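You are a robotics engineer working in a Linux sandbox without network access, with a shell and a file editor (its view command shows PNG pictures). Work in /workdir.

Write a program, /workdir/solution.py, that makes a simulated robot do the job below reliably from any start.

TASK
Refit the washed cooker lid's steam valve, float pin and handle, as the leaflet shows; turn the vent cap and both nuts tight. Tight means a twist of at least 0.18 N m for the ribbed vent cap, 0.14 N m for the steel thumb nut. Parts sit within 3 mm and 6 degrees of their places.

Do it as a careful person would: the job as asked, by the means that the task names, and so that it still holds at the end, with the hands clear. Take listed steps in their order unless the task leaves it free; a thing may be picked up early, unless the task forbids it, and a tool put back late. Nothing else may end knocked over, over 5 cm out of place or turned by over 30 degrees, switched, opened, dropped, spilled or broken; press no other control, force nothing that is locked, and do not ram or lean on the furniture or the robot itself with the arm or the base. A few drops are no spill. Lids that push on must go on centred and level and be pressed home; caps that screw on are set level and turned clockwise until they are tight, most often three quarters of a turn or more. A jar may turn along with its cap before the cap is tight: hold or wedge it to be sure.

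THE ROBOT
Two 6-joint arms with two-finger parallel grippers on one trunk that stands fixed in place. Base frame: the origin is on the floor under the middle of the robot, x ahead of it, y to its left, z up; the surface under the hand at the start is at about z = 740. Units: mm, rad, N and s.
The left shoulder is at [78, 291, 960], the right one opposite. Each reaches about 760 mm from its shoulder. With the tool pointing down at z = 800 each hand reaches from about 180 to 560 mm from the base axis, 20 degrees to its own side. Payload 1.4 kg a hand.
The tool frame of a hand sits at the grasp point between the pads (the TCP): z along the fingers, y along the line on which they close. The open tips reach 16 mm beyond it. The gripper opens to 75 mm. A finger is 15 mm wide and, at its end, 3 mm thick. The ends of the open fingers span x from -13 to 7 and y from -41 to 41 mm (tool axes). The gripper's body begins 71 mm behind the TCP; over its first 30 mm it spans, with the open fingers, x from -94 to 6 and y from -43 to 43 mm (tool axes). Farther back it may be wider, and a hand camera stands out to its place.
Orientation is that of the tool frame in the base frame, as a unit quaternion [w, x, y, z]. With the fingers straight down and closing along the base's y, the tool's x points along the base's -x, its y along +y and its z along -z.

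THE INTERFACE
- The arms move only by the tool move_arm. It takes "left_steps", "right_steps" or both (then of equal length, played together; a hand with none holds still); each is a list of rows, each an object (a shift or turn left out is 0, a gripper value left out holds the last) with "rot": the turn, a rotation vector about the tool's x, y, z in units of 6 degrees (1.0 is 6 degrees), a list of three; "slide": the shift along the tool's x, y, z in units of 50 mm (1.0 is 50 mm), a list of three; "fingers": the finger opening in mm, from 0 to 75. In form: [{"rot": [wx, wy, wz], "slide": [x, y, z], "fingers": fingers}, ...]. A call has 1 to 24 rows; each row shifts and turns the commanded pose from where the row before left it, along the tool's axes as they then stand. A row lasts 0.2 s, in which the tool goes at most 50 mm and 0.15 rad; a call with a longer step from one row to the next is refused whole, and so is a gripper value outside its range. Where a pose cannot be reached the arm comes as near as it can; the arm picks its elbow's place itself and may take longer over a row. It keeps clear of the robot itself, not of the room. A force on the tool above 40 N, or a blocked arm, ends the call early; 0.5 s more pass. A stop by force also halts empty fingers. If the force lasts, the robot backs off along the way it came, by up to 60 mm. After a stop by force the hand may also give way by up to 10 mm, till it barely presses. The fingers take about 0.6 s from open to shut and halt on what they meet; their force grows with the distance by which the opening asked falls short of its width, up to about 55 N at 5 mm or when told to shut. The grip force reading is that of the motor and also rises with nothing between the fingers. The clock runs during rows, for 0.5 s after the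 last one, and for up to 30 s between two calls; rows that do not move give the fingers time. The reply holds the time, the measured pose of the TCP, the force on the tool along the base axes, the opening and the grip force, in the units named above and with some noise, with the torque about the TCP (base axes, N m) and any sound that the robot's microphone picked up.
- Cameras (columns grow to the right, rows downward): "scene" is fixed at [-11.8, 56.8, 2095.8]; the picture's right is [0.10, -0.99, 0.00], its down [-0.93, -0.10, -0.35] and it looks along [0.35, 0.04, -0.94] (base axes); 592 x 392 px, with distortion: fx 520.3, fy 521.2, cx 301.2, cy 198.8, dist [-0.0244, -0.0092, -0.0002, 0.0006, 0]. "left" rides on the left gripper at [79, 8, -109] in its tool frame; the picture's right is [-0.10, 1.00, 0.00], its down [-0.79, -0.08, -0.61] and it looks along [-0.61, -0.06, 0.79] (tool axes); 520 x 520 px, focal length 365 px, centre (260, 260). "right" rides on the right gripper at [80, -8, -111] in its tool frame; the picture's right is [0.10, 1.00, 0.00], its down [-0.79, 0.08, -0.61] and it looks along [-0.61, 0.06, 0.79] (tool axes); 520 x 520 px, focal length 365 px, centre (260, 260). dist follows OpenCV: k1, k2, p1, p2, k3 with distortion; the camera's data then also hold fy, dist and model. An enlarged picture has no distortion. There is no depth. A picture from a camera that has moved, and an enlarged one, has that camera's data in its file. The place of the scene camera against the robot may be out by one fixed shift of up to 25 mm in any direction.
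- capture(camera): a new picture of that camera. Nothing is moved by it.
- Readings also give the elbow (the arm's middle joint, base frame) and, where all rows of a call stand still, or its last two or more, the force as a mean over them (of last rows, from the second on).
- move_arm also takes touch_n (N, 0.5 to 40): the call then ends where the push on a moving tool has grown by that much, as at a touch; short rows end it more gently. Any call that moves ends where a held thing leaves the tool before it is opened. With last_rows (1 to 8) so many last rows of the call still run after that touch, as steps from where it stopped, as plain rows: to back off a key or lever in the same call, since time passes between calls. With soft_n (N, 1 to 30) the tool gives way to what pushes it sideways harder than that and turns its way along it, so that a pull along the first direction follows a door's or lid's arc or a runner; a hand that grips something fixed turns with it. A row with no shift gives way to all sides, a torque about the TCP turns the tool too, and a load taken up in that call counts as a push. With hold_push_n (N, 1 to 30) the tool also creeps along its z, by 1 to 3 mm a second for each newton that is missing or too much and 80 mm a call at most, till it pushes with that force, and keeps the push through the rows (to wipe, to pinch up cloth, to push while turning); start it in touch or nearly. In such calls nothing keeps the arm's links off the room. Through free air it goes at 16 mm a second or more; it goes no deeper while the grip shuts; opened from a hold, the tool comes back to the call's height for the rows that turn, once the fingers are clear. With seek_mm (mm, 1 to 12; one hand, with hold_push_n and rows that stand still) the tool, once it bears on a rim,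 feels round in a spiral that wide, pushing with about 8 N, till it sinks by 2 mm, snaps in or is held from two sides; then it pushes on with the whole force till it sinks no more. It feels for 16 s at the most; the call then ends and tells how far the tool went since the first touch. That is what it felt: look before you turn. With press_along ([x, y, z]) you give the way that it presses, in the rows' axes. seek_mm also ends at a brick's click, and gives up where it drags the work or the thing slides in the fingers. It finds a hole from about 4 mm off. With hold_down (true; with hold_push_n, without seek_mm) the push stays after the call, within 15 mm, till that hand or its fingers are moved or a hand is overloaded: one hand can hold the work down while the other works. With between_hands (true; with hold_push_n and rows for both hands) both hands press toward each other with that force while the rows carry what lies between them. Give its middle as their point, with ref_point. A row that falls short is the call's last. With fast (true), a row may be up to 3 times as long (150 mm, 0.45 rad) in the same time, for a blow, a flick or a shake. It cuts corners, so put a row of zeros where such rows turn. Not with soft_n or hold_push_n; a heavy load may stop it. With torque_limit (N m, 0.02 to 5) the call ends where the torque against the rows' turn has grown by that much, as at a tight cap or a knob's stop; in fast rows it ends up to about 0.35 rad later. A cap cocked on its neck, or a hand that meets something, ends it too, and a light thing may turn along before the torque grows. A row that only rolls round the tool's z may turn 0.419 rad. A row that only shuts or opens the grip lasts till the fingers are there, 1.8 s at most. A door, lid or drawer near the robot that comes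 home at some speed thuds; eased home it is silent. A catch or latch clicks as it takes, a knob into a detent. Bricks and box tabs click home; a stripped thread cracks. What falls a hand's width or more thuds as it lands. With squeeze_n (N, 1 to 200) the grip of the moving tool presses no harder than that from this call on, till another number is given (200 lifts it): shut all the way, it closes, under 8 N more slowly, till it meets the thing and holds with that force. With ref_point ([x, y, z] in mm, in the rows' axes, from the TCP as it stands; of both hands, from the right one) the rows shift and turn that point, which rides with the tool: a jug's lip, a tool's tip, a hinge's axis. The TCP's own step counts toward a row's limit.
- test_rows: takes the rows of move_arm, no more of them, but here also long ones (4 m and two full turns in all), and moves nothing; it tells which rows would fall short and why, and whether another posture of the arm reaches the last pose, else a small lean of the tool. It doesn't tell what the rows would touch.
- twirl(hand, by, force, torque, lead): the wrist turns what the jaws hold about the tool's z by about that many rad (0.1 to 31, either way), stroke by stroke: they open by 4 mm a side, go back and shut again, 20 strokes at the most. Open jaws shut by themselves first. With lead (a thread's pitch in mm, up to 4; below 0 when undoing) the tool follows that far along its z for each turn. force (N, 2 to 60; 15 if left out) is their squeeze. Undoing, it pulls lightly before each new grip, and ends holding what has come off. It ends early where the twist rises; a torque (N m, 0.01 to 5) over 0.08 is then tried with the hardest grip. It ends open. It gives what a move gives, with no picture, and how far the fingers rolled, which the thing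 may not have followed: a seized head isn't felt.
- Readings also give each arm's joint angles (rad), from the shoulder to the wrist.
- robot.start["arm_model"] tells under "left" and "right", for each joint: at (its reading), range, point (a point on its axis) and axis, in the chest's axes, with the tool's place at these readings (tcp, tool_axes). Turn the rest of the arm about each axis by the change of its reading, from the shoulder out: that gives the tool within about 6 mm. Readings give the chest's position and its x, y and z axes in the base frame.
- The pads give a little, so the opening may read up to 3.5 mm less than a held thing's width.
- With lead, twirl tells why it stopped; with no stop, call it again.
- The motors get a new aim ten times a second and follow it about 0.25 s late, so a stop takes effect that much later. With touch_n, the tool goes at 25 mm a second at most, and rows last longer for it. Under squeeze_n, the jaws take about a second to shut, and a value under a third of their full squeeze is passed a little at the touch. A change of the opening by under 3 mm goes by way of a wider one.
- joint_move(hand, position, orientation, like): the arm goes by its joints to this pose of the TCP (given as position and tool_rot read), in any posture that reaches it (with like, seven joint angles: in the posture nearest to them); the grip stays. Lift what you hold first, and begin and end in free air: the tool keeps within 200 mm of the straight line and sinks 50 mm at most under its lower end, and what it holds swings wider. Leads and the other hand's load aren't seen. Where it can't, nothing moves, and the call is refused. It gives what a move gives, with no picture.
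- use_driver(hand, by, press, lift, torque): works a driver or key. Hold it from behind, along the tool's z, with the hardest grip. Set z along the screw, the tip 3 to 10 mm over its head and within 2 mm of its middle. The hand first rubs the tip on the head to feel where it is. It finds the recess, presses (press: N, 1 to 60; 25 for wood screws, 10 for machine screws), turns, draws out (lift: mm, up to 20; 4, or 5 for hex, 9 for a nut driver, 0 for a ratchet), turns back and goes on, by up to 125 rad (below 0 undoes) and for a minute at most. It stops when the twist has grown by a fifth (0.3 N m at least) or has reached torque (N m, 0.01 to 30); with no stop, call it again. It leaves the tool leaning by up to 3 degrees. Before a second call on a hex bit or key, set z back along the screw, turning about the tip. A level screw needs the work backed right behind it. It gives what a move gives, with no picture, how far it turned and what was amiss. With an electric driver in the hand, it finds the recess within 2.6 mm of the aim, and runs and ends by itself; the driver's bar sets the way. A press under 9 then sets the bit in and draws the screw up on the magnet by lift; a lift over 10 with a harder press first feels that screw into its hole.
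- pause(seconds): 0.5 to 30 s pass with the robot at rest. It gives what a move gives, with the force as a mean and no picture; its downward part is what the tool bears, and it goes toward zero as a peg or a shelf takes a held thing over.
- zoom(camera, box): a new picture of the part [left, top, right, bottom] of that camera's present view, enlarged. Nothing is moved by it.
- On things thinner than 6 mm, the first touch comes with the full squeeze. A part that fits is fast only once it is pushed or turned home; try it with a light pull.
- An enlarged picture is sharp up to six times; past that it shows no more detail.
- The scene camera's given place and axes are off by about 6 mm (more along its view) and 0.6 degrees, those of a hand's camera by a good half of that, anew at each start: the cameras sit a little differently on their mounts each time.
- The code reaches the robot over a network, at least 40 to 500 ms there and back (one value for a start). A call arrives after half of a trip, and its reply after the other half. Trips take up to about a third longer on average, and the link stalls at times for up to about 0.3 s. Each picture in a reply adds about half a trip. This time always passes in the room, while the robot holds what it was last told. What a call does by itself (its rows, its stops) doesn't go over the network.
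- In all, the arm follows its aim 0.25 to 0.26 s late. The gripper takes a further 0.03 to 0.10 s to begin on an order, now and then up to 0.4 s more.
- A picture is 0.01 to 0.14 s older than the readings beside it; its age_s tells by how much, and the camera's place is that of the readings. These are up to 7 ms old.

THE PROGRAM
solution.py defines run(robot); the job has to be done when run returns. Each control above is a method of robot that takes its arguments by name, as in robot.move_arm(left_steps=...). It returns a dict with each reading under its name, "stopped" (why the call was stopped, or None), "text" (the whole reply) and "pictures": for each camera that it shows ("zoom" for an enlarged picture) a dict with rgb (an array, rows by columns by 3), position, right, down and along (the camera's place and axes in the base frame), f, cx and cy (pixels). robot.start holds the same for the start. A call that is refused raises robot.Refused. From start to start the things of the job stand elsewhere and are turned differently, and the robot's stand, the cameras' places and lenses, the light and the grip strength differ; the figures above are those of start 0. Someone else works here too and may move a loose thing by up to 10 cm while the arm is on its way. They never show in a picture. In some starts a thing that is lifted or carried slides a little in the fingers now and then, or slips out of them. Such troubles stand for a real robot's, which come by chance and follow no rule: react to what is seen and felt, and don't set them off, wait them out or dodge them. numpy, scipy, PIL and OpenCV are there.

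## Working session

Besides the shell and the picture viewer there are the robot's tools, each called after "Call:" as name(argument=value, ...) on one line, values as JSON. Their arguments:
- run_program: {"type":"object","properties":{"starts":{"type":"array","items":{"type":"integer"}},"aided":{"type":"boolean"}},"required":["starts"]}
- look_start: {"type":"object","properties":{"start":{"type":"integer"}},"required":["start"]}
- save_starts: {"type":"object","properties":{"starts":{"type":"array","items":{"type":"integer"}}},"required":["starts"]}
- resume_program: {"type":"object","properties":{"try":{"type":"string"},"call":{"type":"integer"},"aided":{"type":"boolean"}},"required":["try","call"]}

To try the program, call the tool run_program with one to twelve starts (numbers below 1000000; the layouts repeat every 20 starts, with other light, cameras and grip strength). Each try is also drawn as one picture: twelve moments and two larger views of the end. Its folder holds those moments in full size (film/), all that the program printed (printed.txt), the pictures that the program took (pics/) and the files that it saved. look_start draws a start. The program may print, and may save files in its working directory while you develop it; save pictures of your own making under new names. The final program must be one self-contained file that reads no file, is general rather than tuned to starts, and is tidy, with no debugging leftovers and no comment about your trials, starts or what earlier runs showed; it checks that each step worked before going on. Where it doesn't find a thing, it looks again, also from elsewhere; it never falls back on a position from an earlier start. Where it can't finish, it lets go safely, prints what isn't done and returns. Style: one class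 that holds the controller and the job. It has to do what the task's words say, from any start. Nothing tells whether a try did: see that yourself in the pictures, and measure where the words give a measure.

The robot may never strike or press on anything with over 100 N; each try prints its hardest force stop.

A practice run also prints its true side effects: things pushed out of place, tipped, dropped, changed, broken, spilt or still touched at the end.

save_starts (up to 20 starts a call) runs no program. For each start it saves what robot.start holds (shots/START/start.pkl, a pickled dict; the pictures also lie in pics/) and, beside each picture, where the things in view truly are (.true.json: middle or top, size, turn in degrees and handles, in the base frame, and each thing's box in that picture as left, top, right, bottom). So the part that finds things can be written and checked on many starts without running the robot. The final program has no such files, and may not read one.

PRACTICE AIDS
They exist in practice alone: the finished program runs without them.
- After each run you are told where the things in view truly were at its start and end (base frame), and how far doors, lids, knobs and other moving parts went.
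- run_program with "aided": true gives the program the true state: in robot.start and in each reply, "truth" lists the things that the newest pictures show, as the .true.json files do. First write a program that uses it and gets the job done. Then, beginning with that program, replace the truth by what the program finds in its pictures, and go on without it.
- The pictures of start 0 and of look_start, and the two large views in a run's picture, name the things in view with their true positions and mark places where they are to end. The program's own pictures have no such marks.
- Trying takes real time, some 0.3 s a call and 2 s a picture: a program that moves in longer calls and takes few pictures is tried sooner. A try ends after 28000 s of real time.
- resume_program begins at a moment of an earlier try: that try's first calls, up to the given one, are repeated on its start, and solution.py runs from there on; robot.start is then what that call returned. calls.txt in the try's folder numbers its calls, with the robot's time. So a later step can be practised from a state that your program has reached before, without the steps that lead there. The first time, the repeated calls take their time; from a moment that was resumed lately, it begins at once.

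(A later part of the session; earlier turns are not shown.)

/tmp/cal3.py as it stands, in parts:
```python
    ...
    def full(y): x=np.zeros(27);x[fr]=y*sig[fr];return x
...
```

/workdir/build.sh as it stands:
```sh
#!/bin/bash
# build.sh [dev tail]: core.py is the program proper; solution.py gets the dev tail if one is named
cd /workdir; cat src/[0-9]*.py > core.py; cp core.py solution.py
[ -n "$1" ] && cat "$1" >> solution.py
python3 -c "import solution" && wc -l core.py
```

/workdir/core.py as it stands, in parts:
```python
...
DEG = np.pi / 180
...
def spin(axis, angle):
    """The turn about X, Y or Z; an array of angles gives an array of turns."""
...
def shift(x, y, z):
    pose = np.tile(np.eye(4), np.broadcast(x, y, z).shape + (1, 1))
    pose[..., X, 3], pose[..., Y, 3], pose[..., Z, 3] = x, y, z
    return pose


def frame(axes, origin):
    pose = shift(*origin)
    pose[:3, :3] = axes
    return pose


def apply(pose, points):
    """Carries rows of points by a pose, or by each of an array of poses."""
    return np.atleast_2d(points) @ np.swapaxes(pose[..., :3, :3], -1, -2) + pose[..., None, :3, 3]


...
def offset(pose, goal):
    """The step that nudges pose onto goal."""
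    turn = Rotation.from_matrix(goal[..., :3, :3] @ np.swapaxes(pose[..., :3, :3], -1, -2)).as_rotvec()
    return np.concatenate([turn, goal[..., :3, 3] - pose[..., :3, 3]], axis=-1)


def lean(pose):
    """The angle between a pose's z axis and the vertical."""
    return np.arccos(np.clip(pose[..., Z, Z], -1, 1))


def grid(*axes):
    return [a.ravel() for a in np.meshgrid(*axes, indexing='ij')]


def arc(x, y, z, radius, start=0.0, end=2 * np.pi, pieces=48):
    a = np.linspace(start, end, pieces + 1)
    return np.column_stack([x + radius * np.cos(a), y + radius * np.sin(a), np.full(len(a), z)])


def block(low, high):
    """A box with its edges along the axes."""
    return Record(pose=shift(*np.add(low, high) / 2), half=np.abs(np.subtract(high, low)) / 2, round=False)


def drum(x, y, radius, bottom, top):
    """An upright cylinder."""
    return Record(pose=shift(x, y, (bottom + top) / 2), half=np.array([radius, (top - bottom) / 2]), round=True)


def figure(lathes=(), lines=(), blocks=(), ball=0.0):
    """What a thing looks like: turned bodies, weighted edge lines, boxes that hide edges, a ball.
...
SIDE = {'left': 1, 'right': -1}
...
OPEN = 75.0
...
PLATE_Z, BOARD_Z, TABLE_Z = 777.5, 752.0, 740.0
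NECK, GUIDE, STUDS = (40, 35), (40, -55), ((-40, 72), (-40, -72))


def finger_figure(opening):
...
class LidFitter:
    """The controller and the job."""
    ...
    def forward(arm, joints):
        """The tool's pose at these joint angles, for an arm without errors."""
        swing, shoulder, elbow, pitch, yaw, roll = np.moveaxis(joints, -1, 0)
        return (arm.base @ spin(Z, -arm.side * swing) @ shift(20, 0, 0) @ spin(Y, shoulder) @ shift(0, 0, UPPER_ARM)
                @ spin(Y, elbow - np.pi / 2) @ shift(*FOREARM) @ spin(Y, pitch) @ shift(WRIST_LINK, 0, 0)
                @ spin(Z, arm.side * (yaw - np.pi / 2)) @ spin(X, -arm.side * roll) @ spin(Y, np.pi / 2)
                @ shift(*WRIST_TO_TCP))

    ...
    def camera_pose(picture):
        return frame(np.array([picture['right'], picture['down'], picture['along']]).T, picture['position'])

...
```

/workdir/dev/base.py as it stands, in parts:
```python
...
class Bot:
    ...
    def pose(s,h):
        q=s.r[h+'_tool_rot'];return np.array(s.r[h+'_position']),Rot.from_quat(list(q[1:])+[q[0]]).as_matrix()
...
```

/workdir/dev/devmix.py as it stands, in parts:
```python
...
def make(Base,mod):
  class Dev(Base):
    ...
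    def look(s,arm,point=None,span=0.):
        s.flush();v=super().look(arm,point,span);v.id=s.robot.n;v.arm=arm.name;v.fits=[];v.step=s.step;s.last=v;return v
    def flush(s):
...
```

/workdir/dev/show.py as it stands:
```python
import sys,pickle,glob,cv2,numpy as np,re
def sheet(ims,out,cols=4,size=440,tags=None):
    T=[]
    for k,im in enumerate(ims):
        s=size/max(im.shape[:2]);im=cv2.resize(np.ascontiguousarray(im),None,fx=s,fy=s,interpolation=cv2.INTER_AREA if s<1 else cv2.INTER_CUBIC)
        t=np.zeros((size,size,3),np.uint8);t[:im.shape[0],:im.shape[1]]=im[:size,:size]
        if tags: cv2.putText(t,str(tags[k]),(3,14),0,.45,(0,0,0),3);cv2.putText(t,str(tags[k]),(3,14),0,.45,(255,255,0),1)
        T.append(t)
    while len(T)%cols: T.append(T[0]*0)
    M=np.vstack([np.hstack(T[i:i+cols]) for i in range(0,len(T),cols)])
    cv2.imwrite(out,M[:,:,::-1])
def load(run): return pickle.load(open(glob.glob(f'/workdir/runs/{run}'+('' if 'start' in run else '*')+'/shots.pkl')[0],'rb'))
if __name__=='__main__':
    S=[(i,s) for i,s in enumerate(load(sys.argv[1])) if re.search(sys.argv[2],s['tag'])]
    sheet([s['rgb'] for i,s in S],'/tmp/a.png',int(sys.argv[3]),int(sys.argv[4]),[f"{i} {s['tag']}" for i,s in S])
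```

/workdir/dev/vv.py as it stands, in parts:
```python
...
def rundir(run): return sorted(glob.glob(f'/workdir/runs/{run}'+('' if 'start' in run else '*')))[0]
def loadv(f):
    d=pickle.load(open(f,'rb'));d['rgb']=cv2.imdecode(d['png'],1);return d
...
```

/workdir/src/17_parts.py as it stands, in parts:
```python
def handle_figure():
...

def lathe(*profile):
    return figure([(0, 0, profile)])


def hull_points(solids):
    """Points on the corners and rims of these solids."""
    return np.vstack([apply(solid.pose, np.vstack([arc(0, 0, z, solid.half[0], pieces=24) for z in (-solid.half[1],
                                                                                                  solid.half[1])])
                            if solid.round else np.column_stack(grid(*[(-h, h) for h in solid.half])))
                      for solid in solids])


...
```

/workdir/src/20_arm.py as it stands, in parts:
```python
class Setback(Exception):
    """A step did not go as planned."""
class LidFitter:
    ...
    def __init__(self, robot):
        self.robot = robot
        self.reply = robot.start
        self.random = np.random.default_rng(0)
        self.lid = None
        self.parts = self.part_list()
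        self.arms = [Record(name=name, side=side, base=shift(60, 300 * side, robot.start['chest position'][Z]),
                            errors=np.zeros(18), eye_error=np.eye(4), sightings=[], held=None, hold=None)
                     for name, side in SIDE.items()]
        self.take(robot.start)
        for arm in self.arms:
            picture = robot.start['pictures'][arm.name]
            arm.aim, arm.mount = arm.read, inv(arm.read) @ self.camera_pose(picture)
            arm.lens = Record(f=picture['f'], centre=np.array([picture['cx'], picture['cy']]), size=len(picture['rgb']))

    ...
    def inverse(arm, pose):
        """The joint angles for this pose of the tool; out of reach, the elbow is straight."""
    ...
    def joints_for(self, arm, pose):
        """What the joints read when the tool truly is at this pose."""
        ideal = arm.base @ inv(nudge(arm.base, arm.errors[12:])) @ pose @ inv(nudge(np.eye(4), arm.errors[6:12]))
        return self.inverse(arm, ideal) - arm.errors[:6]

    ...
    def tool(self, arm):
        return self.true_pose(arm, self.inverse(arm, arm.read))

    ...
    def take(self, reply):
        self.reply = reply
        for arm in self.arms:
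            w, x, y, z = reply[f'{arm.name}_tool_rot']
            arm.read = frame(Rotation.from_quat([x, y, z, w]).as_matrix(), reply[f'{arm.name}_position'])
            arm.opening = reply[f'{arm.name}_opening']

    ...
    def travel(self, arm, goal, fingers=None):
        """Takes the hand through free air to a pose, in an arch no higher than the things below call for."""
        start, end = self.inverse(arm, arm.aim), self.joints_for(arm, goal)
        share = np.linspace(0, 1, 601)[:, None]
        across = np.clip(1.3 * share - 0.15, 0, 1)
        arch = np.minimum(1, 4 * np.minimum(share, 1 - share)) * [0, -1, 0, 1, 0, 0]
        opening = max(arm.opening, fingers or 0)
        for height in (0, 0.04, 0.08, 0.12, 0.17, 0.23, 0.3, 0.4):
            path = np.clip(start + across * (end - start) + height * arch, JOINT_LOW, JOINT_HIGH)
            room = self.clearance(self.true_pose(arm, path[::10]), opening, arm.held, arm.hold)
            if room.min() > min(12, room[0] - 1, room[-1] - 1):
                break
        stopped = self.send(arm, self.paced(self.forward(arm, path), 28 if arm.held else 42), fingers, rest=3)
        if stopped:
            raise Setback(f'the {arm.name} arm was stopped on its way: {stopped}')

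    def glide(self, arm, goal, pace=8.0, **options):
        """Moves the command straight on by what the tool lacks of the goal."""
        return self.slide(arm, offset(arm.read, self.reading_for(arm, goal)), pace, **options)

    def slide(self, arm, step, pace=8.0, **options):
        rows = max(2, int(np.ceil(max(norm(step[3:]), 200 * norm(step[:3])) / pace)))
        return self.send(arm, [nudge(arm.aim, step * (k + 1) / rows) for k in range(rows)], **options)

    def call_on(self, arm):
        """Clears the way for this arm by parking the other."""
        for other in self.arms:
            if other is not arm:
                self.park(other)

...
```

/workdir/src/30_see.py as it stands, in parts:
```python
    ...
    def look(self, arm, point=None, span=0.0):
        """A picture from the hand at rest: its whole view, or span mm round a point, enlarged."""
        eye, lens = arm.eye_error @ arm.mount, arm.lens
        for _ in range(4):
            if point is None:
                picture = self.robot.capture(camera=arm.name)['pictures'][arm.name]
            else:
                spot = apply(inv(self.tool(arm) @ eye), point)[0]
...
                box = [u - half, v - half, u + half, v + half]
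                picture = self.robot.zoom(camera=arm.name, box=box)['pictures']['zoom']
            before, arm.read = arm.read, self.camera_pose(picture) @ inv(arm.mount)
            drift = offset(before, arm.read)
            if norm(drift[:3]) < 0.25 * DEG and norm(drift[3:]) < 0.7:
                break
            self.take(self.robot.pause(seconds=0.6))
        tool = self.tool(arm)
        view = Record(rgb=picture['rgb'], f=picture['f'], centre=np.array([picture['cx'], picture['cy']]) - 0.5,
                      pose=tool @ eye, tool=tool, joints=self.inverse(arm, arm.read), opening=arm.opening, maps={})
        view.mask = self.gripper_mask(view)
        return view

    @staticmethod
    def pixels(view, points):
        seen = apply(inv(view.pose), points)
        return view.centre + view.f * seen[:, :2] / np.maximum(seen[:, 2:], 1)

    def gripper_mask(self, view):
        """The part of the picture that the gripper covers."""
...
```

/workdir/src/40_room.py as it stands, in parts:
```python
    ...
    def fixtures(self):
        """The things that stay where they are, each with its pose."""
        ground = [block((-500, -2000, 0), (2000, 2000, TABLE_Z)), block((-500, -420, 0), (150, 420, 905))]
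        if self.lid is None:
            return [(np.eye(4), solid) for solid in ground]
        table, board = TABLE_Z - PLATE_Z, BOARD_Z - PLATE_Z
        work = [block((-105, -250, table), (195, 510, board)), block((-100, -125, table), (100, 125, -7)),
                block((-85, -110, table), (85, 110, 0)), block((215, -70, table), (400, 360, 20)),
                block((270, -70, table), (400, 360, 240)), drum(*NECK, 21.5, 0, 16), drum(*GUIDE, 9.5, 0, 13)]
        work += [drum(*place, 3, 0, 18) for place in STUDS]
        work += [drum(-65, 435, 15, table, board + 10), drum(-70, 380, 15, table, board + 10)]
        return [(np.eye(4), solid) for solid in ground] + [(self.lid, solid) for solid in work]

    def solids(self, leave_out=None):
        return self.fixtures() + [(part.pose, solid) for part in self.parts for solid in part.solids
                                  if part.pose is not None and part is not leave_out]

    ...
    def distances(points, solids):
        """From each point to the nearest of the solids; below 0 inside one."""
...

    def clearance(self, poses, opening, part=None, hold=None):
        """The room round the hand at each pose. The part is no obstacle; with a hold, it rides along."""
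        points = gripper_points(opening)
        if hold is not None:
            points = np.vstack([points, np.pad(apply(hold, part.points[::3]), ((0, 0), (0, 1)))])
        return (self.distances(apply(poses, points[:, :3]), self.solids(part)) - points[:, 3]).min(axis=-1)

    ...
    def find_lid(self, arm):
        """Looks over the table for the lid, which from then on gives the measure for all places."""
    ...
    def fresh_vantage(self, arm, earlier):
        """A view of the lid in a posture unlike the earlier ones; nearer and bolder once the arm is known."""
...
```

```bash
cd /workdir; python3 - <<'E'
import sys;sys.path.insert(0,'dev')
from core import *
from show import load
np.set_printoptions(precision=2,suppress=True,linewidth=200)
def tp(r,h):
    w,x,y,z=r[h+'_tool_rot'];return frame(Rotation.from_quat([x,y,z,w]).as_matrix(),r[h+'_position'])
for run in('006_start9','006_start1','006_start6'):
  for h in SIDE:
    S=[s for s in load(run) if s['cam']==h and s['tag']=='lid']
    T=np.array([tp(s['read'],h) for s in S]);C=np.array([LidFitter.camera_pose(s) for s in S])
    M=inv(T)@C
    A=np.vstack([np.hstack([np.eye(3),t[:3,:3].T]) for t in T]);b=M[:,:3,3].ravel()
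    x=np.linalg.lstsq(A,b,rcond=None)[0]
    arm=Record(side=SIDE[h],base=shift(60,300*SIDE[h],960))
    Q=np.array([np.array(s['read'][h+'_joint angles'])[[0,1,3,4,5,6]] for s in S])
    F=LidFitter.forward(arm,Q)
    print(run,h,'sd',M[:,:3,3].std(0),'fit',x,'res',(b-A@x).reshape(-1,3).std(0),'| fk-vs-read',offset(F,T)[:,3:].std(0),offset(F,T)[:,3:].mean(0),'fk mount sd',(inv(F)@C)[:,:3,3].std(0))
E
```

```text
006_start9 left sd [0.57 0.32 0.42] fit [  80.36    8.08 -111.3     0.62    0.25   -0.63] res [0.53 0.28 0.37] | fk-vs-read [0.26 0.22 0.24] [-0.04  0.13 -0.05] fk mount sd [0.67 0.3  0.41]
006_start9 right sd [1.46 0.47 1.76] fit [  80.77   -7.83 -110.     -0.43   -0.11    0.56] res [1.45 0.46 1.76] | fk-vs-read [0.28 0.27 0.41] [-0.02 -0.06 -0.03] fk mount sd [1.52 0.44 1.64]
006_start1 left sd [0.45 0.42 0.32] fit [  80.2     7.98 -111.37   -0.17    0.47   -0.67] res [0.4  0.34 0.38] | fk-vs-read [0.18 0.25 0.33] [-0.03  0.16  0.09] fk mount sd [0.55 0.47 0.27]
006_start1 right sd [0.35 0.51 0.23] fit [  80.37   -7.81 -111.37    0.53   -0.14   -1.04] res [0.29 0.47 0.22] | fk-vs-read [0.21 0.29 0.42] [-0.12  0.01 -0.02] fk mount sd [0.48 0.48 0.31]
006_start6 left sd [2.02 0.56 0.88] fit [  81.11    8.93 -111.42    0.37   -0.34   -0.82] res [1.97 0.64 0.88] | fk-vs-read [0.31 0.23 0.29] [-0.03  0.11 -0.09] fk mount sd [1.99 0.66 0.88]
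006_start6 right sd [0.53 0.4  0.6 ] fit [  80.58   -7.84 -111.63    0.47    0.12   -1.03] res [0.53 0.31 0.61] | fk-vs-read [0.32 0.31 0.36] [-0.1  -0.07 -0.11] fk mount sd [0.68 0.46 0.58]
```

```bash
cd /workdir; python3 - <<'E'
s=open('dev/devmix.py').read()
s=s.replace("v.step=s.step;","v.step=s.step;v.read=arm.read;v.mount=arm.mount;v.reply={k:x for k,x in s.reply.items() if k.startswith(arm.name)};")
open('dev/devmix.py','w').write(s)
E
cat > dev/t_cal2.py <<'E'

import sys,pickle; sys.path.insert(0,'/workdir/dev')
import devmix
def run(robot):
    s=devmix.make(LidFitter,globals())(robot);D=[]
    s.step='cal';arm=s.arms[0];s.call_on(arm);s.find_lid(arm);seen=[]
    arm.sightings*=3
    for k in range(12):
        s.travel(arm,s.fresh_vantage(arm,seen));seen.append(s.inverse(arm,arm.read));d=[]
        for j in range(2):
            p=robot.capture(camera='left')['pictures']['left'];d.append((s.reply,p))
            s.take(robot.pause(seconds=1.5))
        D.append(d+[s.reply])
    pickle.dump(D,open('d.pkl','wb'))
E
./build.sh dev/t_cal2.py
```

```text
690 core.py
```

Call:
run_program(starts=[9,1])

```text
start 9: the program ran to its end; ended at 111 s after 63 calls; force stops 0; side effects: none; picture: runs/010_start9/film.png
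truly, at the start (base frame, mm): orange sealing ring middle [429.0, 581.0, 753.0], turned -32.0 degrees; steam valve body middle [547.0, 226.0, 766.0], turned 11.0 degrees; steel valve ball middle [577.0, 390.0, 760.0], turned -81.0 degrees; red float pin middle [393.0, 414.0, 751.0], turned 57.0 degrees; bow handle middle [578.0, -149.0, 772.0], turned -77.0 degrees; ribbed vent cap middle [391.0, 227.0, 766.0], turned -37.0 degrees; steel thumb nut middle [386.0, -209.0, 747.0], turned -50.0 degrees; steel thumb nut middle [516.0, -196.0, 747.0], turned -26.0 degrees; spare cooker lid middle [515.0, 67.0, 776.0], turned -90.0 degrees; grey work board middle [560.0, 197.0, 755.0], turned -90.0 degrees
truly, at the end (base frame, mm): steam valve body middle [547.0, 226.0, 766.0], turned 11.0 degrees; red float pin middle [393.0, 414.0, 751.0], turned 57.0 degrees; bow handle middle [578.0, -149.0, 772.0], turned -77.0 degrees; ribbed vent cap middle [391.0, 227.0, 766.0], turned -37.0 degrees; steel thumb nut middle [386.0, -209.0, 747.0], turned -50.0 degrees; steel thumb nut middle [516.0, -196.0, 747.0], turned -26.0 degrees; spare cooker lid middle [515.0, 67.0, 776.0], turned -90.0 degrees; grey work board middle [560.0, 197.0, 755.0], turned -90.0 degrees; lid leaflet middle [829.0, 247.0, 873.0], turned -92.0 degrees
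truly, parts that move: power strip switch turns from -12 (shut) to 12 (open) degrees: 12 at the start, 12 to 12 on the way, 12 at the end

start 1: the program ran to its end; ended at 99 s after 63 calls; force stops 0; side effects: none; picture: runs/010_start1/film.png
truly, at the start (base frame, mm): orange sealing ring middle [598.0, 134.0, 756.0], turned -119.0 degrees; steam valve body middle [354.0, 288.0, 754.0], turned 135.0 degrees; steel valve ball middle [357.0, 378.0, 748.0], turned 177.0 degrees; red float pin middle [392.0, 236.0, 751.0], turned 0.0 degrees; bow handle middle [510.0, -198.0, 772.0], turned 0.0 degrees; ribbed vent cap middle [614.0, 318.0, 771.0], turned -139.0 degrees; steel thumb nut middle [388.0, -223.0, 747.0], turned -8.0 degrees; steel thumb nut middle [589.0, -255.0, 759.0], turned -141.0 degrees; spare cooker lid middle [515.0, -33.0, 776.0], turned -90.0 degrees; grey work board middle [560.0, 97.0, 755.0], turned -90.0 degrees
truly, at the end (base frame, mm): orange sealing ring middle [598.0, 134.0, 756.0], turned -119.0 degrees; steam valve body middle [354.0, 288.0, 754.0], turned 135.0 degrees; steel valve ball middle [357.0, 378.0, 748.0], turned 177.0 degrees; red float pin middle [392.0, 236.0, 751.0], turned 0.0 degrees; bow handle middle [510.0, -198.0, 772.0], turned 0.0 degrees; steel thumb nut middle [388.0, -223.0, 747.0], turned -8.0 degrees; steel thumb nut middle [589.0, -255.0, 759.0], turned -141.0 degrees; spare cooker lid middle [515.0, -33.0, 776.0], turned -90.0 degrees; grey work board middle [560.0, 97.0, 755.0], turned -90.0 degrees; lid leaflet middle [827.0, 110.0, 873.0], turned -89.0 degrees
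```

```bash
cd /workdir; python3 - <<'E'
import sys,pickle,glob;sys.path.insert(0,'dev')
from core import *
np.set_printoptions(precision=2,suppress=True,linewidth=200)
U=np.r_[[DEG]*3,1,1,1]
def tp(r,h):
    w,x,y,z=r[h+'_tool_rot'];return frame(Rotation.from_quat([x,y,z,w]).as_matrix(),r[h+'_position'])
for f in sorted(glob.glob('runs/010*/d.pkl')):
    D=pickle.load(open(f,'rb'));h='left'
    T=np.array([tp(d[1][0],h) for d in D]);C=np.array([LidFitter.camera_pose(d[1][1]) for d in D])
    M=inv(T)@C
    A=np.vstack([np.hstack([np.eye(3),t[:3,:3].T]) for t in T]);b=M[:,:3,3].ravel()
    x=np.linalg.lstsq(A,b,rcond=None)[0]
    print(f,'sd',M[:,:3,3].std(0),'fit',x,'res',(b-A@x).reshape(-1,3).std(0))
    for d,m in zip(D,M): print(offset(M[0],m)/U,'creep read',offset(tp(d[0][0],h),tp(d[1][0],h))/U,'pic',offset(LidFitter.camera_pose(d[0][1]),LidFitter.camera_pose(d[1][1]))/U)
E
```

```text
runs/010_start1/d.pkl sd [0.28 0.57 0.2 ] fit [  80.55    7.94 -110.56   -0.37    0.85    0.08] res [0.14 0.24 0.14]
[-0. -0.  0.  0.  0.  0.] creep read [0.  0.  0.  0.  0.  0.1] pic [-0.   -0.01 -0.    0.   -0.1   0.  ]
[ 0.02  0.03 -0.07  0.12 -1.44 -0.17] creep read [ 0.   0.   0.   0.1  0.1 -0.1] pic [-0.   -0.    0.01  0.    0.1   0.  ]
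[-0.06  0.13 -0.18 -0.15 -1.44 -0.43] creep read [-0.44 -0.9  -0.13  5.5  -2.3   7.  ] pic [-0.39 -0.87  0.01  4.9  -2.4   5.8 ]
[-0.01  0.02 -0.11 -0.11  0.1  -0.07] creep read [ 0.   0.   0.   0.  -0.1  0. ] pic [-0.   -0.01 -0.    0.    0.    0.  ]
[-0.12  0.02 -0.02 -0.58 -0.28 -0.35] creep read [0.  0.  0.  0.  0.1 0. ] pic [0.   0.01 0.   0.   0.1  0.  ]
[ 0.    0.06 -0.08  0.1  -0.5  -0.32] creep read [0.  0.  0.  0.1 0.  0. ] pic [-0.   -0.    0.01  0.1   0.    0.  ]
[ 0.09  0.06 -0.12  0.51 -1.23 -0.  ] creep read [ 0.   0.   0.   0.  -0.1  0. ] pic [-0.01 -0.01 -0.01  0.    0.    0.  ]
[-0.07  0.05 -0.07  0.11  0.   -0.08] creep read [0. 0. 0. 0. 0. 0.] pic [-0.    0.    0.01  0.    0.1   0.  ]
[ 0.01  0.07 -0.01  0.05 -0.44 -0.46] creep read [ 0.   0.   0.   0.2 -0.3  0.3] pic [-0.04 -0.05 -0.01  0.1  -0.1   0.2 ]
[ 0.04  0.07 -0.05  0.04 -1.3  -0.41] creep read [0.  0.  0.  0.  0.  0.1] pic [-0.01 -0.01  0.    0.    0.    0.  ]
[-0.11 -0.12 -0.14 -0.52 -0.33  0.14] creep read [0. 0. 0. 0. 0. 0.] pic [ 0.  0. -0.  0.  0.  0.]
[-0.08 -0.   -0.11 -0.13 -0.12  0.08] creep read [0. 0. 0. 0. 0. 0.] pic [-0.01 -0.    0.    0.    0.    0.  ]
runs/010_start9/d.pkl sd [0.5  0.34 0.22] fit [  80.44    7.75 -110.64    0.75    0.49    0.  ] res [0.14 0.16 0.17]
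[-0. -0. -0.  0.  0.  0.] creep read [-0.01  0.03  0.16  0.    0.1   0.  ] pic [-0.    0.    0.01  0.    0.1   0.  ]
[-0.01  0.13 -0.03 -0.76 -0.81  0.31] creep read [ 0.   0.   0.   0.  -0.1  0.1] pic [-0.01 -0.01 -0.01  0.   -0.1   0.1 ]
[-0.14  0.19 -0.11 -1.11 -0.81  0.12] creep read [ 0.   0.   0.   0.   0.1 -0.1] pic [0.   0.01 0.01 0.   0.   0.  ]
[-0.12  0.21 -0.16 -1.3  -1.16 -0.24] creep read [0.  0.  0.  0.1 0.  0. ] pic [-0.   -0.    0.01  0.1   0.    0.  ]
[-0.13  0.01 -0.14 -0.11 -0.33  0.15] creep read [ 0.01  0.14 -0.14  0.    0.    0.  ] pic [-0.    0.01  0.    0.    0.   -0.1 ]
[-0.04  0.1   0.04 -0.71 -0.19 -0.06] creep read [-0.16 -0.08  0.08  0.1   0.    0.1 ] pic [-0.   -0.01 -0.    0.   -0.1   0.  ]
[-0.05  0.16 -0.11 -1.   -0.68  0.31] creep read [ 0.   0.   0.  -0.1 -0.1  0. ] pic [-0.   -0.01 -0.01 -0.1   0.    0.1 ]
[-0.04  0.21 -0.12 -1.17 -0.17 -0.1 ] creep read [ 0.   0.   0.  -0.1  0.1  0. ] pic [ 0.   0.   0.  -0.1  0.1  0. ]
[ 0.07  0.04 -0.08 -0.24 -0.01 -0.07] creep read [ 0.04 -0.15  0.01  0.    0.    0.  ] pic [-0.   -0.01 -0.01  0.    0.    0.  ]
[-0.16  0.09 -0.08 -0.22 -0.37 -0.28] creep read [ 0.   0.   0.  -0.1  0.   0. ] pic [-0.    0.    0.01  0.    0.1   0.  ]
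[-0.07 -0.05 -0.01  0.16 -0.42  0.07] creep read [ 0.   0.   0.   0.  -0.1  0. ] pic [ 0.01  0.01 -0.01  0.   -0.1   0.  ]
[-0.06  0.18 -0.14 -1.16 -0.59 -0.44] creep read [0.  0.  0.  0.  0.1 0. ] pic [-0.    0.01  0.01  0.    0.    0.  ]
```

```bash
cd /workdir; python3 - <<'E'
s=open('src/30_see.py').read()
a=s.index("        for _ in range(4):\n            if point is None:");b=s.index("        view = Record(rgb")
s=s[:a]+"""        tool = self.tool(arm)
        if point is None:
            picture = self.robot.capture(camera=arm.name)['pictures'][arm.name]
        else:
            spot = apply(inv(tool @ eye), point)[0]
            half = float(np.clip(lens.f * span / 2 / max(spot[Z], 1), lens.size / 12, lens.size / 2))
            u, v = np.clip(lens.centre + lens.f * spot[:2] / max(spot[Z], 1), half, lens.size - half).tolist()
            picture = self.robot.zoom(camera=arm.name, box=[u - half, v - half, u + half, v + half])['pictures']['zoom']
"""+s[b:]
s=s.replace("A picture from the hand at rest: its","A picture from the hand: its")
open('src/30_see.py','w').write(s)
s=open('src/20_arm.py').read()
s=s.replace("""            raise Setback(f'the {arm.name} arm was stopped on its way: {stopped}')
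""","""            raise Setback(f'the {arm.name} arm was stopped on its way: {stopped}')
        self.settle(arm)

    def settle(self, arm):
        for _ in range(5):
            before = arm.read
            self.take(self.robot.pause(seconds=0.5))
            if norm(offset(before, arm.read)[3:]) < 0.6:
                return
""")
open('src/20_arm.py','w').write(s)
E
./build.sh; cat > /tmp/mos.py <<'E'
import sys,pickle,glob;sys.path.insert(0,'/workdir/dev');sys.path.insert(0,'/workdir')
from core import *
from vv import *
out=[]
for run in sys.argv[1:]:
    st=pickle.load(open(sorted(glob.glob(rundir(run)+'/state*'))[0],'rb'));L=st['lid'][:3,3]
    xs=np.arange(420,-300,-1.);ys=np.arange(640,-440,-1.)
    P=np.stack(np.broadcast_arrays(xs[:,None]+L[0],ys[None]+L[1],752.),-1).reshape(-1,3)
    best=np.full(len(P),-1e9);im=np.zeros((len(P),3),np.uint8);F=LidFitter.__new__(LidFitter)
    for f in sorted(glob.glob(rundir(run)+'/v/*.pkl')):
        d=loadv(f)
        if d['step']!='survey': continue
        v=Record(**d);m=F.gripper_mask(v);u=F.pixels(v,P);ok=((u>1)&(u<518)).all(1);ui=np.clip(np.round(u).astype(int),0,519)
        ok&=~m[ui[:,1],ui[:,0]];q=np.where(ok,-norm(P-v.pose[:3,3],axis=1),-1e9);t=q>best
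        im[t]=v.rgb[ui[t,1],ui[t,0]];best[t]=q[t]
    im=im.reshape(len(xs),len(ys),3).copy()
    for x in range(-200,401,100):
        for y in range(-400,601,100): cv2.drawMarker(im,(640-y,420-x),(0,255,0),0,8)
    cv2.rectangle(im,(640-510,420-195),(640+250,420+105),(255,0,255),1)
    out.append(im)
cv2.imwrite('/tmp/a.png',np.hstack(out)[:,:,::-1])
E
python3 /tmp/mos.py 009_start9 009_start4
```

```text
691 core.py
```

View /tmp/a.png

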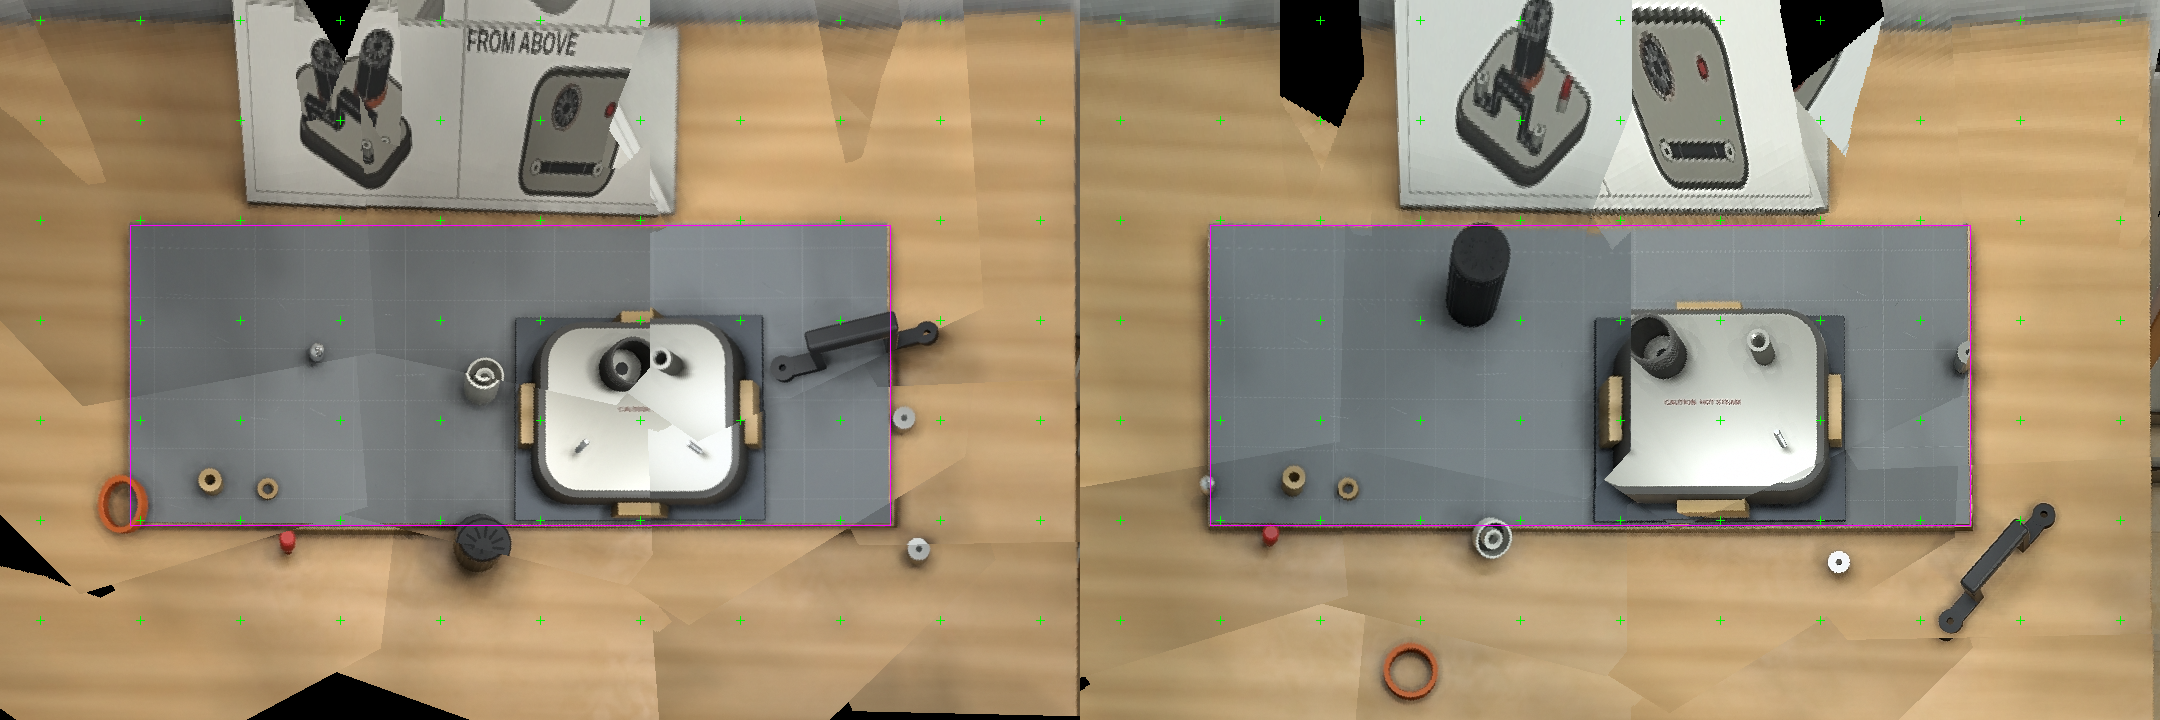

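```bash
cd /workdir/src && python3 - <<'E'
s=open('40_room.py').read()
a=s.index("        work = [block((-105");b=s.index("        return [(np.eye(4), solid) for solid in ground] + [(self.lid")
s=s[:a]+"""        leaflet = block((0, -150, 0), (20, 410, 350))
        leaflet.pose = shift(200, 0, table) @ spin(Y, 37 * DEG) @ leaflet.pose
        work = [block((*BOARD[0], table), (*BOARD[1], board)), block((-102, -126, table), (102, 126, board + 4)),
                block((-98, -34, table), (98, 34, -6)), block((-34, -123, table), (34, 123, -6)),
                block((-85, -110, table), (85, 110, 0)), drum(*NECK, 21.5, 0, 16), drum(*GUIDE, 9.5, 0, 13), leaflet]
        work += [drum(*place, 3, 0, 18) for place in STUDS]
        work += [drum(x, y, 13, table, board + height) for x, y, height in HOLDERS]
"""+s[b:]
open('40_room.py','w').write(s)
s=open('15_things.py').read()
s=s.replace("((-40, 72), (-40, -72))\n","((-40, 72), (-40, -72))\nBOARD, HOLDERS = ((-105, -250), (195, 510)), ((-66, 428, 14), (-69, 373, 7))\n")
open('15_things.py','w').write(s)
s=open('17_parts.py').read()
s+='''def grasps(centres, headings, tilts):
    """Ways to hold a part: the tool's poses in the part's frame, and the merit of each."""
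    pads = np.array([(-2, 0, 0), (-1, 0, 4), (0, 0, 8), (1, 0, 11), (3, 0, 12.5), (-1, 0, 12.5), (4, 0, 14)])
    place, pad, heading, tilt = grid(range(len(centres)), range(len(pads)), headings, tilts)
    centre = np.array(centres, float)[place]
    poses = shift(*centre.T) @ spin(Z, heading) @ spin(Y, np.pi - tilt) @ shift(*-pads[pad].T)
    return poses, -(pads[pad, Z] / 14) ** 2 - np.abs(tilt - 18 * DEG) - np.abs(centre[:, X]) / 50


def turned_part(name, profile, solids, width, grip, seat, mouth, **extras):
    poses, merits = grasps([(0, 0, grip)], [0.0], np.arange(-50, 60, 5) * DEG)
    return Record(**{**dict(name=name, shape=figure([(0, 0, profile)]), solids=solids, seat=shift(*seat), mouth=mouth,
                            grasps=poses, merits=merits, widths=np.full(len(poses), width), round=True,
                            likenesses=spin(Z, np.arange(-180, 180, 15) * DEG), pitch=0.0), **extras})


def part_list():
    """The parts in the leaflet's order. The mouth is the height over its seat at which a part first can touch."""
    ring = turned_part('sealing ring', [(21.8, 1, 0, 0), (22.8, 0, 0, 0), (27.5, 0, 1, 1), (27.5, 8, 1, 0),
                                        (22.8, 8, 0.7, 0), (21.8, 7, 0.7, 0), (21.8, 1, 0.5, 0)],
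                       [drum(0, 0, 27.5, 0, 8)], 55, 5.5, (*NECK, 0), 16)
    body = turned_part('valve body', [(0, 0, 0, 0), (16, 0, 0.5, 0.5), (17, 1.2, 0.5, 1), (17, 28, 1, 0),
                                      (14.85, 28, 1, 0), (14.85, 3, 0, 0), (8.6, 3, 0, 0.5), (8.6, 25, 1, 0),
                                      (6.5, 25, 0.5, 0), (4.2, 23, 0.7, 0), (4.2, 3, 0, 0), (0, 3, 0, 0)],
                       [drum(0, 0, 17, 0, 25)], 34, 23, (*NECK, 0), 16)
    poses, merits = grasps([(0, 0, 0)], [0.0], [18 * DEG])
    headings, tilts = grid(np.arange(-180, 180, 15) * DEG, np.arange(-30, 40, 5) * DEG)
    ball = Record(name='valve ball', shape=figure(ball=8.0), solids=[drum(0, 0, 8, -8, 8)], seat=shift(*NECK, 30),
                  mouth=4, grasps=poses, merits=merits, widths=np.full(len(poses), 16), round=True,
                  likenesses=spin(Z, headings) @ spin(Y, -tilts), pitch=0.0)
    cap = turned_part('vent cap', [(0, 0, 0, 0), (25.6, 0, 1, 1), (25.6, 35, 0, 0), (25.2, 37.6, 0.7, 1),
                                   (23.7, 39, 1, 0), (0, 39, 0, 0)],
                      [drum(0, 0, 26, 0, 39)], 52, 26, (*NECK, 8), 8, pitch=3.0)
    pin = turned_part('float pin', [(0, 0, 0, 0), (4.05, 0, 0.5, 1), (4.45, 1.4, 0.5, 1), (4.45, 12.2, 0, 0),
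                                    (8, 12.2, 1, 1), (8, 21.6, 0.7, 1), (6.6, 23.2, 0.7, 0), (0, 23.2, 0, 0)],
                      [drum(0, 0, 4.5, 0, 12), drum(0, 0, 8, 12, 23)], 16, 18, (*GUIDE, 0.8), 12.2)
    bar = grasps([(x, 0, 35) for x in (-18, 0, 18)], [0.0], np.arange(-45, 60, 5) * DEG)
    post = grasps([(x, 0, z) for x in (-35, 35) for z in (14, 17, 20)], [np.pi / 2], np.arange(-55, -30, 5) * DEG)
    shape = handle_figure()
    handle = Record(name='handle', shape=shape, solids=shape.blocks + [drum(x, 0, 12, 0, 6.2) for x in (-72, 72)],
                    seat=shift(-40, 0, 0) @ spin(Z, np.pi / 2), mouth=18, grasps=np.vstack([bar[0], post[0]]),
                    merits=np.r_[bar[1], post[1]], widths=np.repeat([16, 10], [len(bar[1]), len(post[1])]),
                    round=False, likenesses=spin(Z, np.array([0, np.pi])), pitch=0.0)
    nuts = [turned_part(f'{which} nut', [(3.2, 0, 0.5, 0), (6.74, 0, 0.7, 1), (6.74, 5.4, 0, 0), (10.6, 5.4, 1, 1),
                                         (10.6, 15, 1, 0), (3.2, 15, 2, 0)],
                        [drum(0, 0, 6.75, 0, 5.4), drum(0, 0, 10.8, 5.4, 15)], 21.5, 10.5, (*place, 6.2), 11.7, pitch=1.0)
            for which, place in zip(('left', 'right'), STUDS)]
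    parts = [ring, body, ball, cap, pin, handle, *nuts]
    for part in parts:
        part.points, part.pose, part.done = hull_points(part.solids), None, False
    return parts


'''
s=s.replace('''def lathe(*profile):
    return figure([(0, 0, profile)])


''','')
open('17_parts.py','w').write(s)
s=open('20_arm.py').read()
s=s.replace("self.part_list()","part_list()")
open('20_arm.py','w').write(s)
E
cat > 50_plan.py <<'E'
    # Planning: which hand takes a part how, and whether it must be set down on the way.

    def ratings(self, arm, part, pose, gap):
        """How well the hand can be at each grasp (rows) of each likeness (columns) of the part at this pose."""
        tools = pose @ part.likenesses @ part.grasps[:, None]
        leeway = np.minimum(self.leeway(arm, tools), self.leeway(arm, shift(0, 0, 35) @ tools) + 0.05)
        room = np.full(leeway.shape, -1.0)
        own = [] if part.round else [(pose, solid) for solid in part.solids]
        for width in np.unique(part.widths):
            able = (leeway > 0) & (part.widths == width)[:, None] & (tools[..., Z, Z] < -0.5)
            for back in (0, 25):
                if able.any():
                    room_here = self.clearance(tools[able] @ shift(0, 0, -back), min(OPEN, width + 2 * gap), part,
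                                               extra=own)
                    room[able] = np.minimum(room[able], room_here) if back else room_here
                    able &= room > 0.7
        roll = np.abs(self.joints_for(arm, tools)[..., 5])
        rating = 1.2 * np.minimum(leeway / 0.25, 1) ** 0.5 if False else 1.2 * np.sqrt(np.clip(leeway / 0.25, 0, 1))
        return np.where(room > 0.7, rating + np.minimum(room, 3) / 3 - 0.15 * roll - 2.2, -np.inf)

    def station(self, part, pose, gap=7.0):
        """A pose of the part, with each hand's best likeness and its rating for each grasp."""
        ratings = np.array([self.ratings(arm, part, pose, gap) for arm in self.arms])
        return Record(pose=pose, likeness=ratings.argmax(axis=2), rating=ratings.max(axis=2))

    def link(self, part, start, end):
        """The best move of the part from one station to another."""
        values = start.rating + end.rating + part.merits
        hand, grasp = np.unravel_index(values.argmax(), values.shape)
        return Record(value=values[hand, grasp], arm=self.arms[hand], width=part.widths[grasp], end=end,
                      grasp=part.likenesses[start.likeness[hand, grasp]] @ part.grasps[grasp],
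                      tool=end.pose @ part.likenesses[end.likeness[hand, grasp]] @ part.grasps[grasp])

    def ground_under(self, points):
        """The height of the table, board or lid at these places."""
        local = apply(inv(self.lid), points)[:, :2]
        on_board = ((local > BOARD[0]) & (local < BOARD[1])).all(axis=1)
        return np.select([(np.abs(local) < (85, 110)).all(axis=1), (np.abs(local) < (102, 126)).all(axis=1), on_board],
                         [PLATE_Z, BOARD_Z + 4, BOARD_Z], TABLE_Z)

    @staticmethod
    def resting(part, attitude, x, y, ground):
        """The part in this attitude, with its middle over (x, y) and its lowest point on the ground."""
        points = apply(attitude, part.points)
        middle = (points.min(axis=0) + points.max(axis=0)) / 2
        return shift(x - middle[X], y - middle[Y], ground - points[:, Z].min()) @ attitude

    def free_spots(self, part, count):
        """Flat, free places near the robot where the part can be set down."""
        x, y = grid(np.arange(320, 620, 20), np.arange(-360, 440, 20))
        size = np.hypot(*part.points[:, :2].T).max()
        spots = np.column_stack([x, y, np.zeros(len(x))])
        spots[:, Z] = self.ground_under(spots)
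        around = spots[:, None] + arc(0, 0, 0, size + 12, pieces=12)
        flat = (self.ground_under(around.reshape(-1, 3)).reshape(len(spots), -1) == spots[:, 2:]).all(axis=1)
        things = [(pose, solid) for pose, solid in self.solids(part) if solid.half.max() < 200]
        room = self.distances(spots + (0, 0, 8), things) - size
        costs = np.hypot(x - 375, 0.3 * y) + 4 * np.maximum(45 - room, 0) + 1e4 * (~flat | (room < 12))
        chosen = []
        for _ in range(count):
            chosen.append(spots[costs.argmin()])
            costs = costs + 1e3 * (norm(spots - chosen[-1], axis=1) < 130)
        return chosen

    def plan(self, part):
        """The first move on the best way of the part to its seat."""
        start, seat = self.station(part, part.pose), self.station(part, self.lid @ part.seat @ shift(0, 0, 1), 4.0)
        direct = self.link(part, start, seat)
        direct.final = True
        if direct.value > -2.3:
            return direct
        headings = np.arange(0, 360, 30) * DEG
        attitudes = list(spin(Z, headings[:1 if part.round else 6]))
        if lean(part.pose) > 45 * DEG:
            attitudes += list(spin(Z, headings) @ spin(Y if part.round else X, np.pi / 2))
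        stops = [self.station(part, self.resting(part, attitude, *spot))
                 for spot in self.free_spots(part, 4 if len(attitudes) < 7 else 2) for attitude in attitudes]
        onward = np.array([self.link(part, stop, seat).value for stop in stops])
        between = np.array([[self.link(part, one, other).value for other in stops] for one in stops])
        for _ in range(3):
            onward = np.maximum(onward, (between + onward).max(axis=1) - 1)
        moves = [self.link(part, start, stop) for stop in stops]
        values = [move.value + rest - 1 for move, rest in zip(moves, onward)]
        if max(values) > direct.value:
            return Record(final=False, **vars(moves[int(np.argmax(values))]))
        if not np.isfinite(direct.value):
            raise Setback(f'no hand can take the {part.name} where it lies')
        return direct

E
python3 - <<'E'
s=open('/workdir/src/50_plan.py').read()
s=s.replace("1.2 * np.minimum(leeway / 0.25, 1) ** 0.5 if False else ","")
open('/workdir/src/50_plan.py','w').write(s)
s=open('/workdir/src/40_room.py').read()
s=s.replace("part=None, hold=None):","part=None, hold=None, extra=()):").replace("        return (self.distances(apply(poses, points[:, :3]), self.solids(part)) - points[:, 3]).min(axis=-1)","        solids = self.solids(part) + list(extra)\n        return (self.distances(apply(poses, points[:, :3]), solids) - points[:, 3]).min(axis=-1)")
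open('/workdir/src/40_room.py','w').write(s)
E
cd /workdir; ./build.sh; cat > dev/truthinit.py <<'E'
import numpy as np,pickle,json,glob
KEY={'sealing ring':'ring','valve body':'body','valve ball':'ball','vent cap':'cap','float pin':'pin','handle':'handle','left nut':'nut','right nut':'nut'}
LIDS={0:(565,17),1:(515,-33),2:(515,-133),3:(515,17),4:(615,-33),5:(515,17),6:(515,67),7:(515,-83),8:(615,-83),9:(515,67),10:(515,67),11:(515,-33),12:(515,17),13:(515,-33),14:(515,-83),15:(515,-33),16:(565,-83),17:(515,-83),18:(515,67),19:(515,-83)}
def truth(n):
    t=json.load(open(glob.glob(f'/workdir/shots/{n%20}/pics/*scene.true.json')[0]))
    return t if isinstance(t,list) else next(v for v in t.values() if isinstance(v,list) and v and isinstance(v[0],dict))
def init(s,M,n,off=(0,0,0)):
    """rough part poses from the saved truth"""
    T=truth(n);nuts=sorted([t for t in T if 'nut' in t['name']],key=lambda t:-t['centre'][1]);spin,shift,DEG=M['spin'],M['shift'],M['DEG']
    for p in s.parts:
        t=nuts.pop(0) if 'nut' in p.name else next(t for t in T if KEY[p.name] in t['name'].split())
        tl=t['tilt']*DEG
        A=spin(2,t['yaw']*DEG)@(spin(0,tl) if p.name=='handle' and tl>1 else spin(1,tl if tl>1 and 'ball' not in p.name else 0))
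        c=(p.points.min(0)+p.points.max(0))/2
        p.pose=shift(*(np.array(t['centre'])+off))@A@shift(*-c)
E
cat > /tmp/pl.py <<'E'
import sys,pickle,time;sys.path.insert(0,'/workdir/dev');sys.path.insert(0,'/workdir')
from core import *
import core,truthinit
np.set_printoptions(precision=2,suppress=True,linewidth=200)
def ht(T): return f"h{np.arctan2(-T[0,1],T[1,1])/DEG:.0f} t{np.arctan2(-T[2,0],-T[2,2])/DEG:.0f}"
for n in map(int,sys.argv[1:]):
    s=LidFitter(Record(start=pickle.load(open(f'/workdir/shots/{n}/start.pkl','rb'))));s.lid=shift(*truthinit.LIDS[n],PLATE_Z);truthinit.init(s,vars(core),n)
    out=[];t0=time.time()
    for p in s.parts:
        o=[]
        for k in range(5):
            try: m=s.plan(p)
            except Setback as e: o.append('FAIL');break
            G=inv(m.end.pose)@m.tool
            o.append(f"{m.arm.name[0]} {m.value:.1f} {ht(p.pose@m.grasp)}>{ht(m.tool)}"+('' if m.final else f" @{m.end.pose[0,3]:.0f},{m.end.pose[1,3]:.0f},{lean(m.end.pose)/DEG:.0f}"))
            p.pose=m.end.pose
            if m.final: break
        p.pose=s.lid@p.seat;out.append(p.name.split()[-1]+': '+' / '.join(o))
    print(n,f'{time.time()-t0:.0f}s',' | '.join(out))
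E
python3 /tmp/pl.py 0 1 3 4 8 11 19
```

```text
829 core.py
0 10s ring: l -1.6 h-40 t35>h-30 t35 | body: l -1.1 h16 t35>h-30 t35 | ball: l -1.1 h27 t-7>h-30 t33 | cap: l -0.3 h1 t35>h-30 t35 | pin: l -1.6 h89 t-40>h-30 t50 | handle: r -1.0 h32 t35>h90 t35 | nut: l -0.7 h-38 t20>h-30 t20 | nut: r -0.7 h17 t20>h30 t20
1 12s ring: l -1.4 h-14 t30>h-30 t30 | body: l -1.1 h30 t30>h-30 t30 | ball: l -1.0 h12 t-12>h-30 t28 | cap: l -0.2 h-4 t30>h-30 t30 | pin: l -0.8 h15 t40>h-45 t40 | handle: r -0.4 h-0 t15>h90 t15 | nut: r -0.7 h7 t20>h60 t20 | nut: r -0.7 h9 t20>h30 t20
3 18s ring: l -1.4 h-51 t25>h-30 t25 | body: l -0.9 h3 t25>h-30 t25 | ball: l -1.0 h28 t48>h-30 t23 | cap: l -0.1 h2 t25>h-30 t25 | pin: r -0.3 h58 t25>h30 t25 | handle: r -0.5 h-9 t20>h90 t20 | nut: FAIL | nut: r -0.7 h7 t20>h30 t20
4 12s ring: r -2.1 h59 t45>h30 t45 | body: r -1.4 h54 t50>h30 t50 | ball: l -1.1 h26 t53>h-30 t53 | cap: l -0.8 h-11 t50>h-30 t50 | pin: l -0.3 h-0 t20>h-45 t20 @380,0,0 / r -0.7 h45 t40>h15 t40 | handle: r -1.5 h-42 t55>h90 t55 | nut: l -1.1 h-45 t35>h-30 t35 | nut: r -1.1 h-5 t35>h15 t35
8 25s ring: l -3.1 h2 t50>h-30 t50 | body: r -1.3 h36 t45>h30 t45 | ball: l -1.2 h-6 t48>h-30 t53 | cap: l -0.7 h-9 t55>h-30 t55 | pin: FAIL | handle: r -1.4 h-49 t50>h90 t50 | nut: FAIL | nut: FAIL
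11 19s ring: r -1.4 h63 t30>h30 t30 | body: l -1.0 h-22 t30>h-30 t30 | ball: l -1.1 h24 t-7>h-30 t28 | cap: l -0.2 h-5 t30>h-30 t30 | pin: r -0.3 h49 t20>h30 t20 | handle: FAIL | nut: l -0.7 h-52 t20>h-30 t20 | nut: r -0.7 h0 t20>h30 t20
19 23s ring: r -1.3 h44 t25>h30 t25 | body: l -1.1 h21 t35>h-30 t35 | ball: l -1.1 h5 t48>h-30 t38 | cap: l -0.3 h4 t35>h-30 t35 | pin: l -1.1 h-11 t45>h-45 t45 | handle: r -0.7 h18 t30>h90 t30 | nut: r -0.7 h7 t15>h45 t15 | nut: FAIL
```

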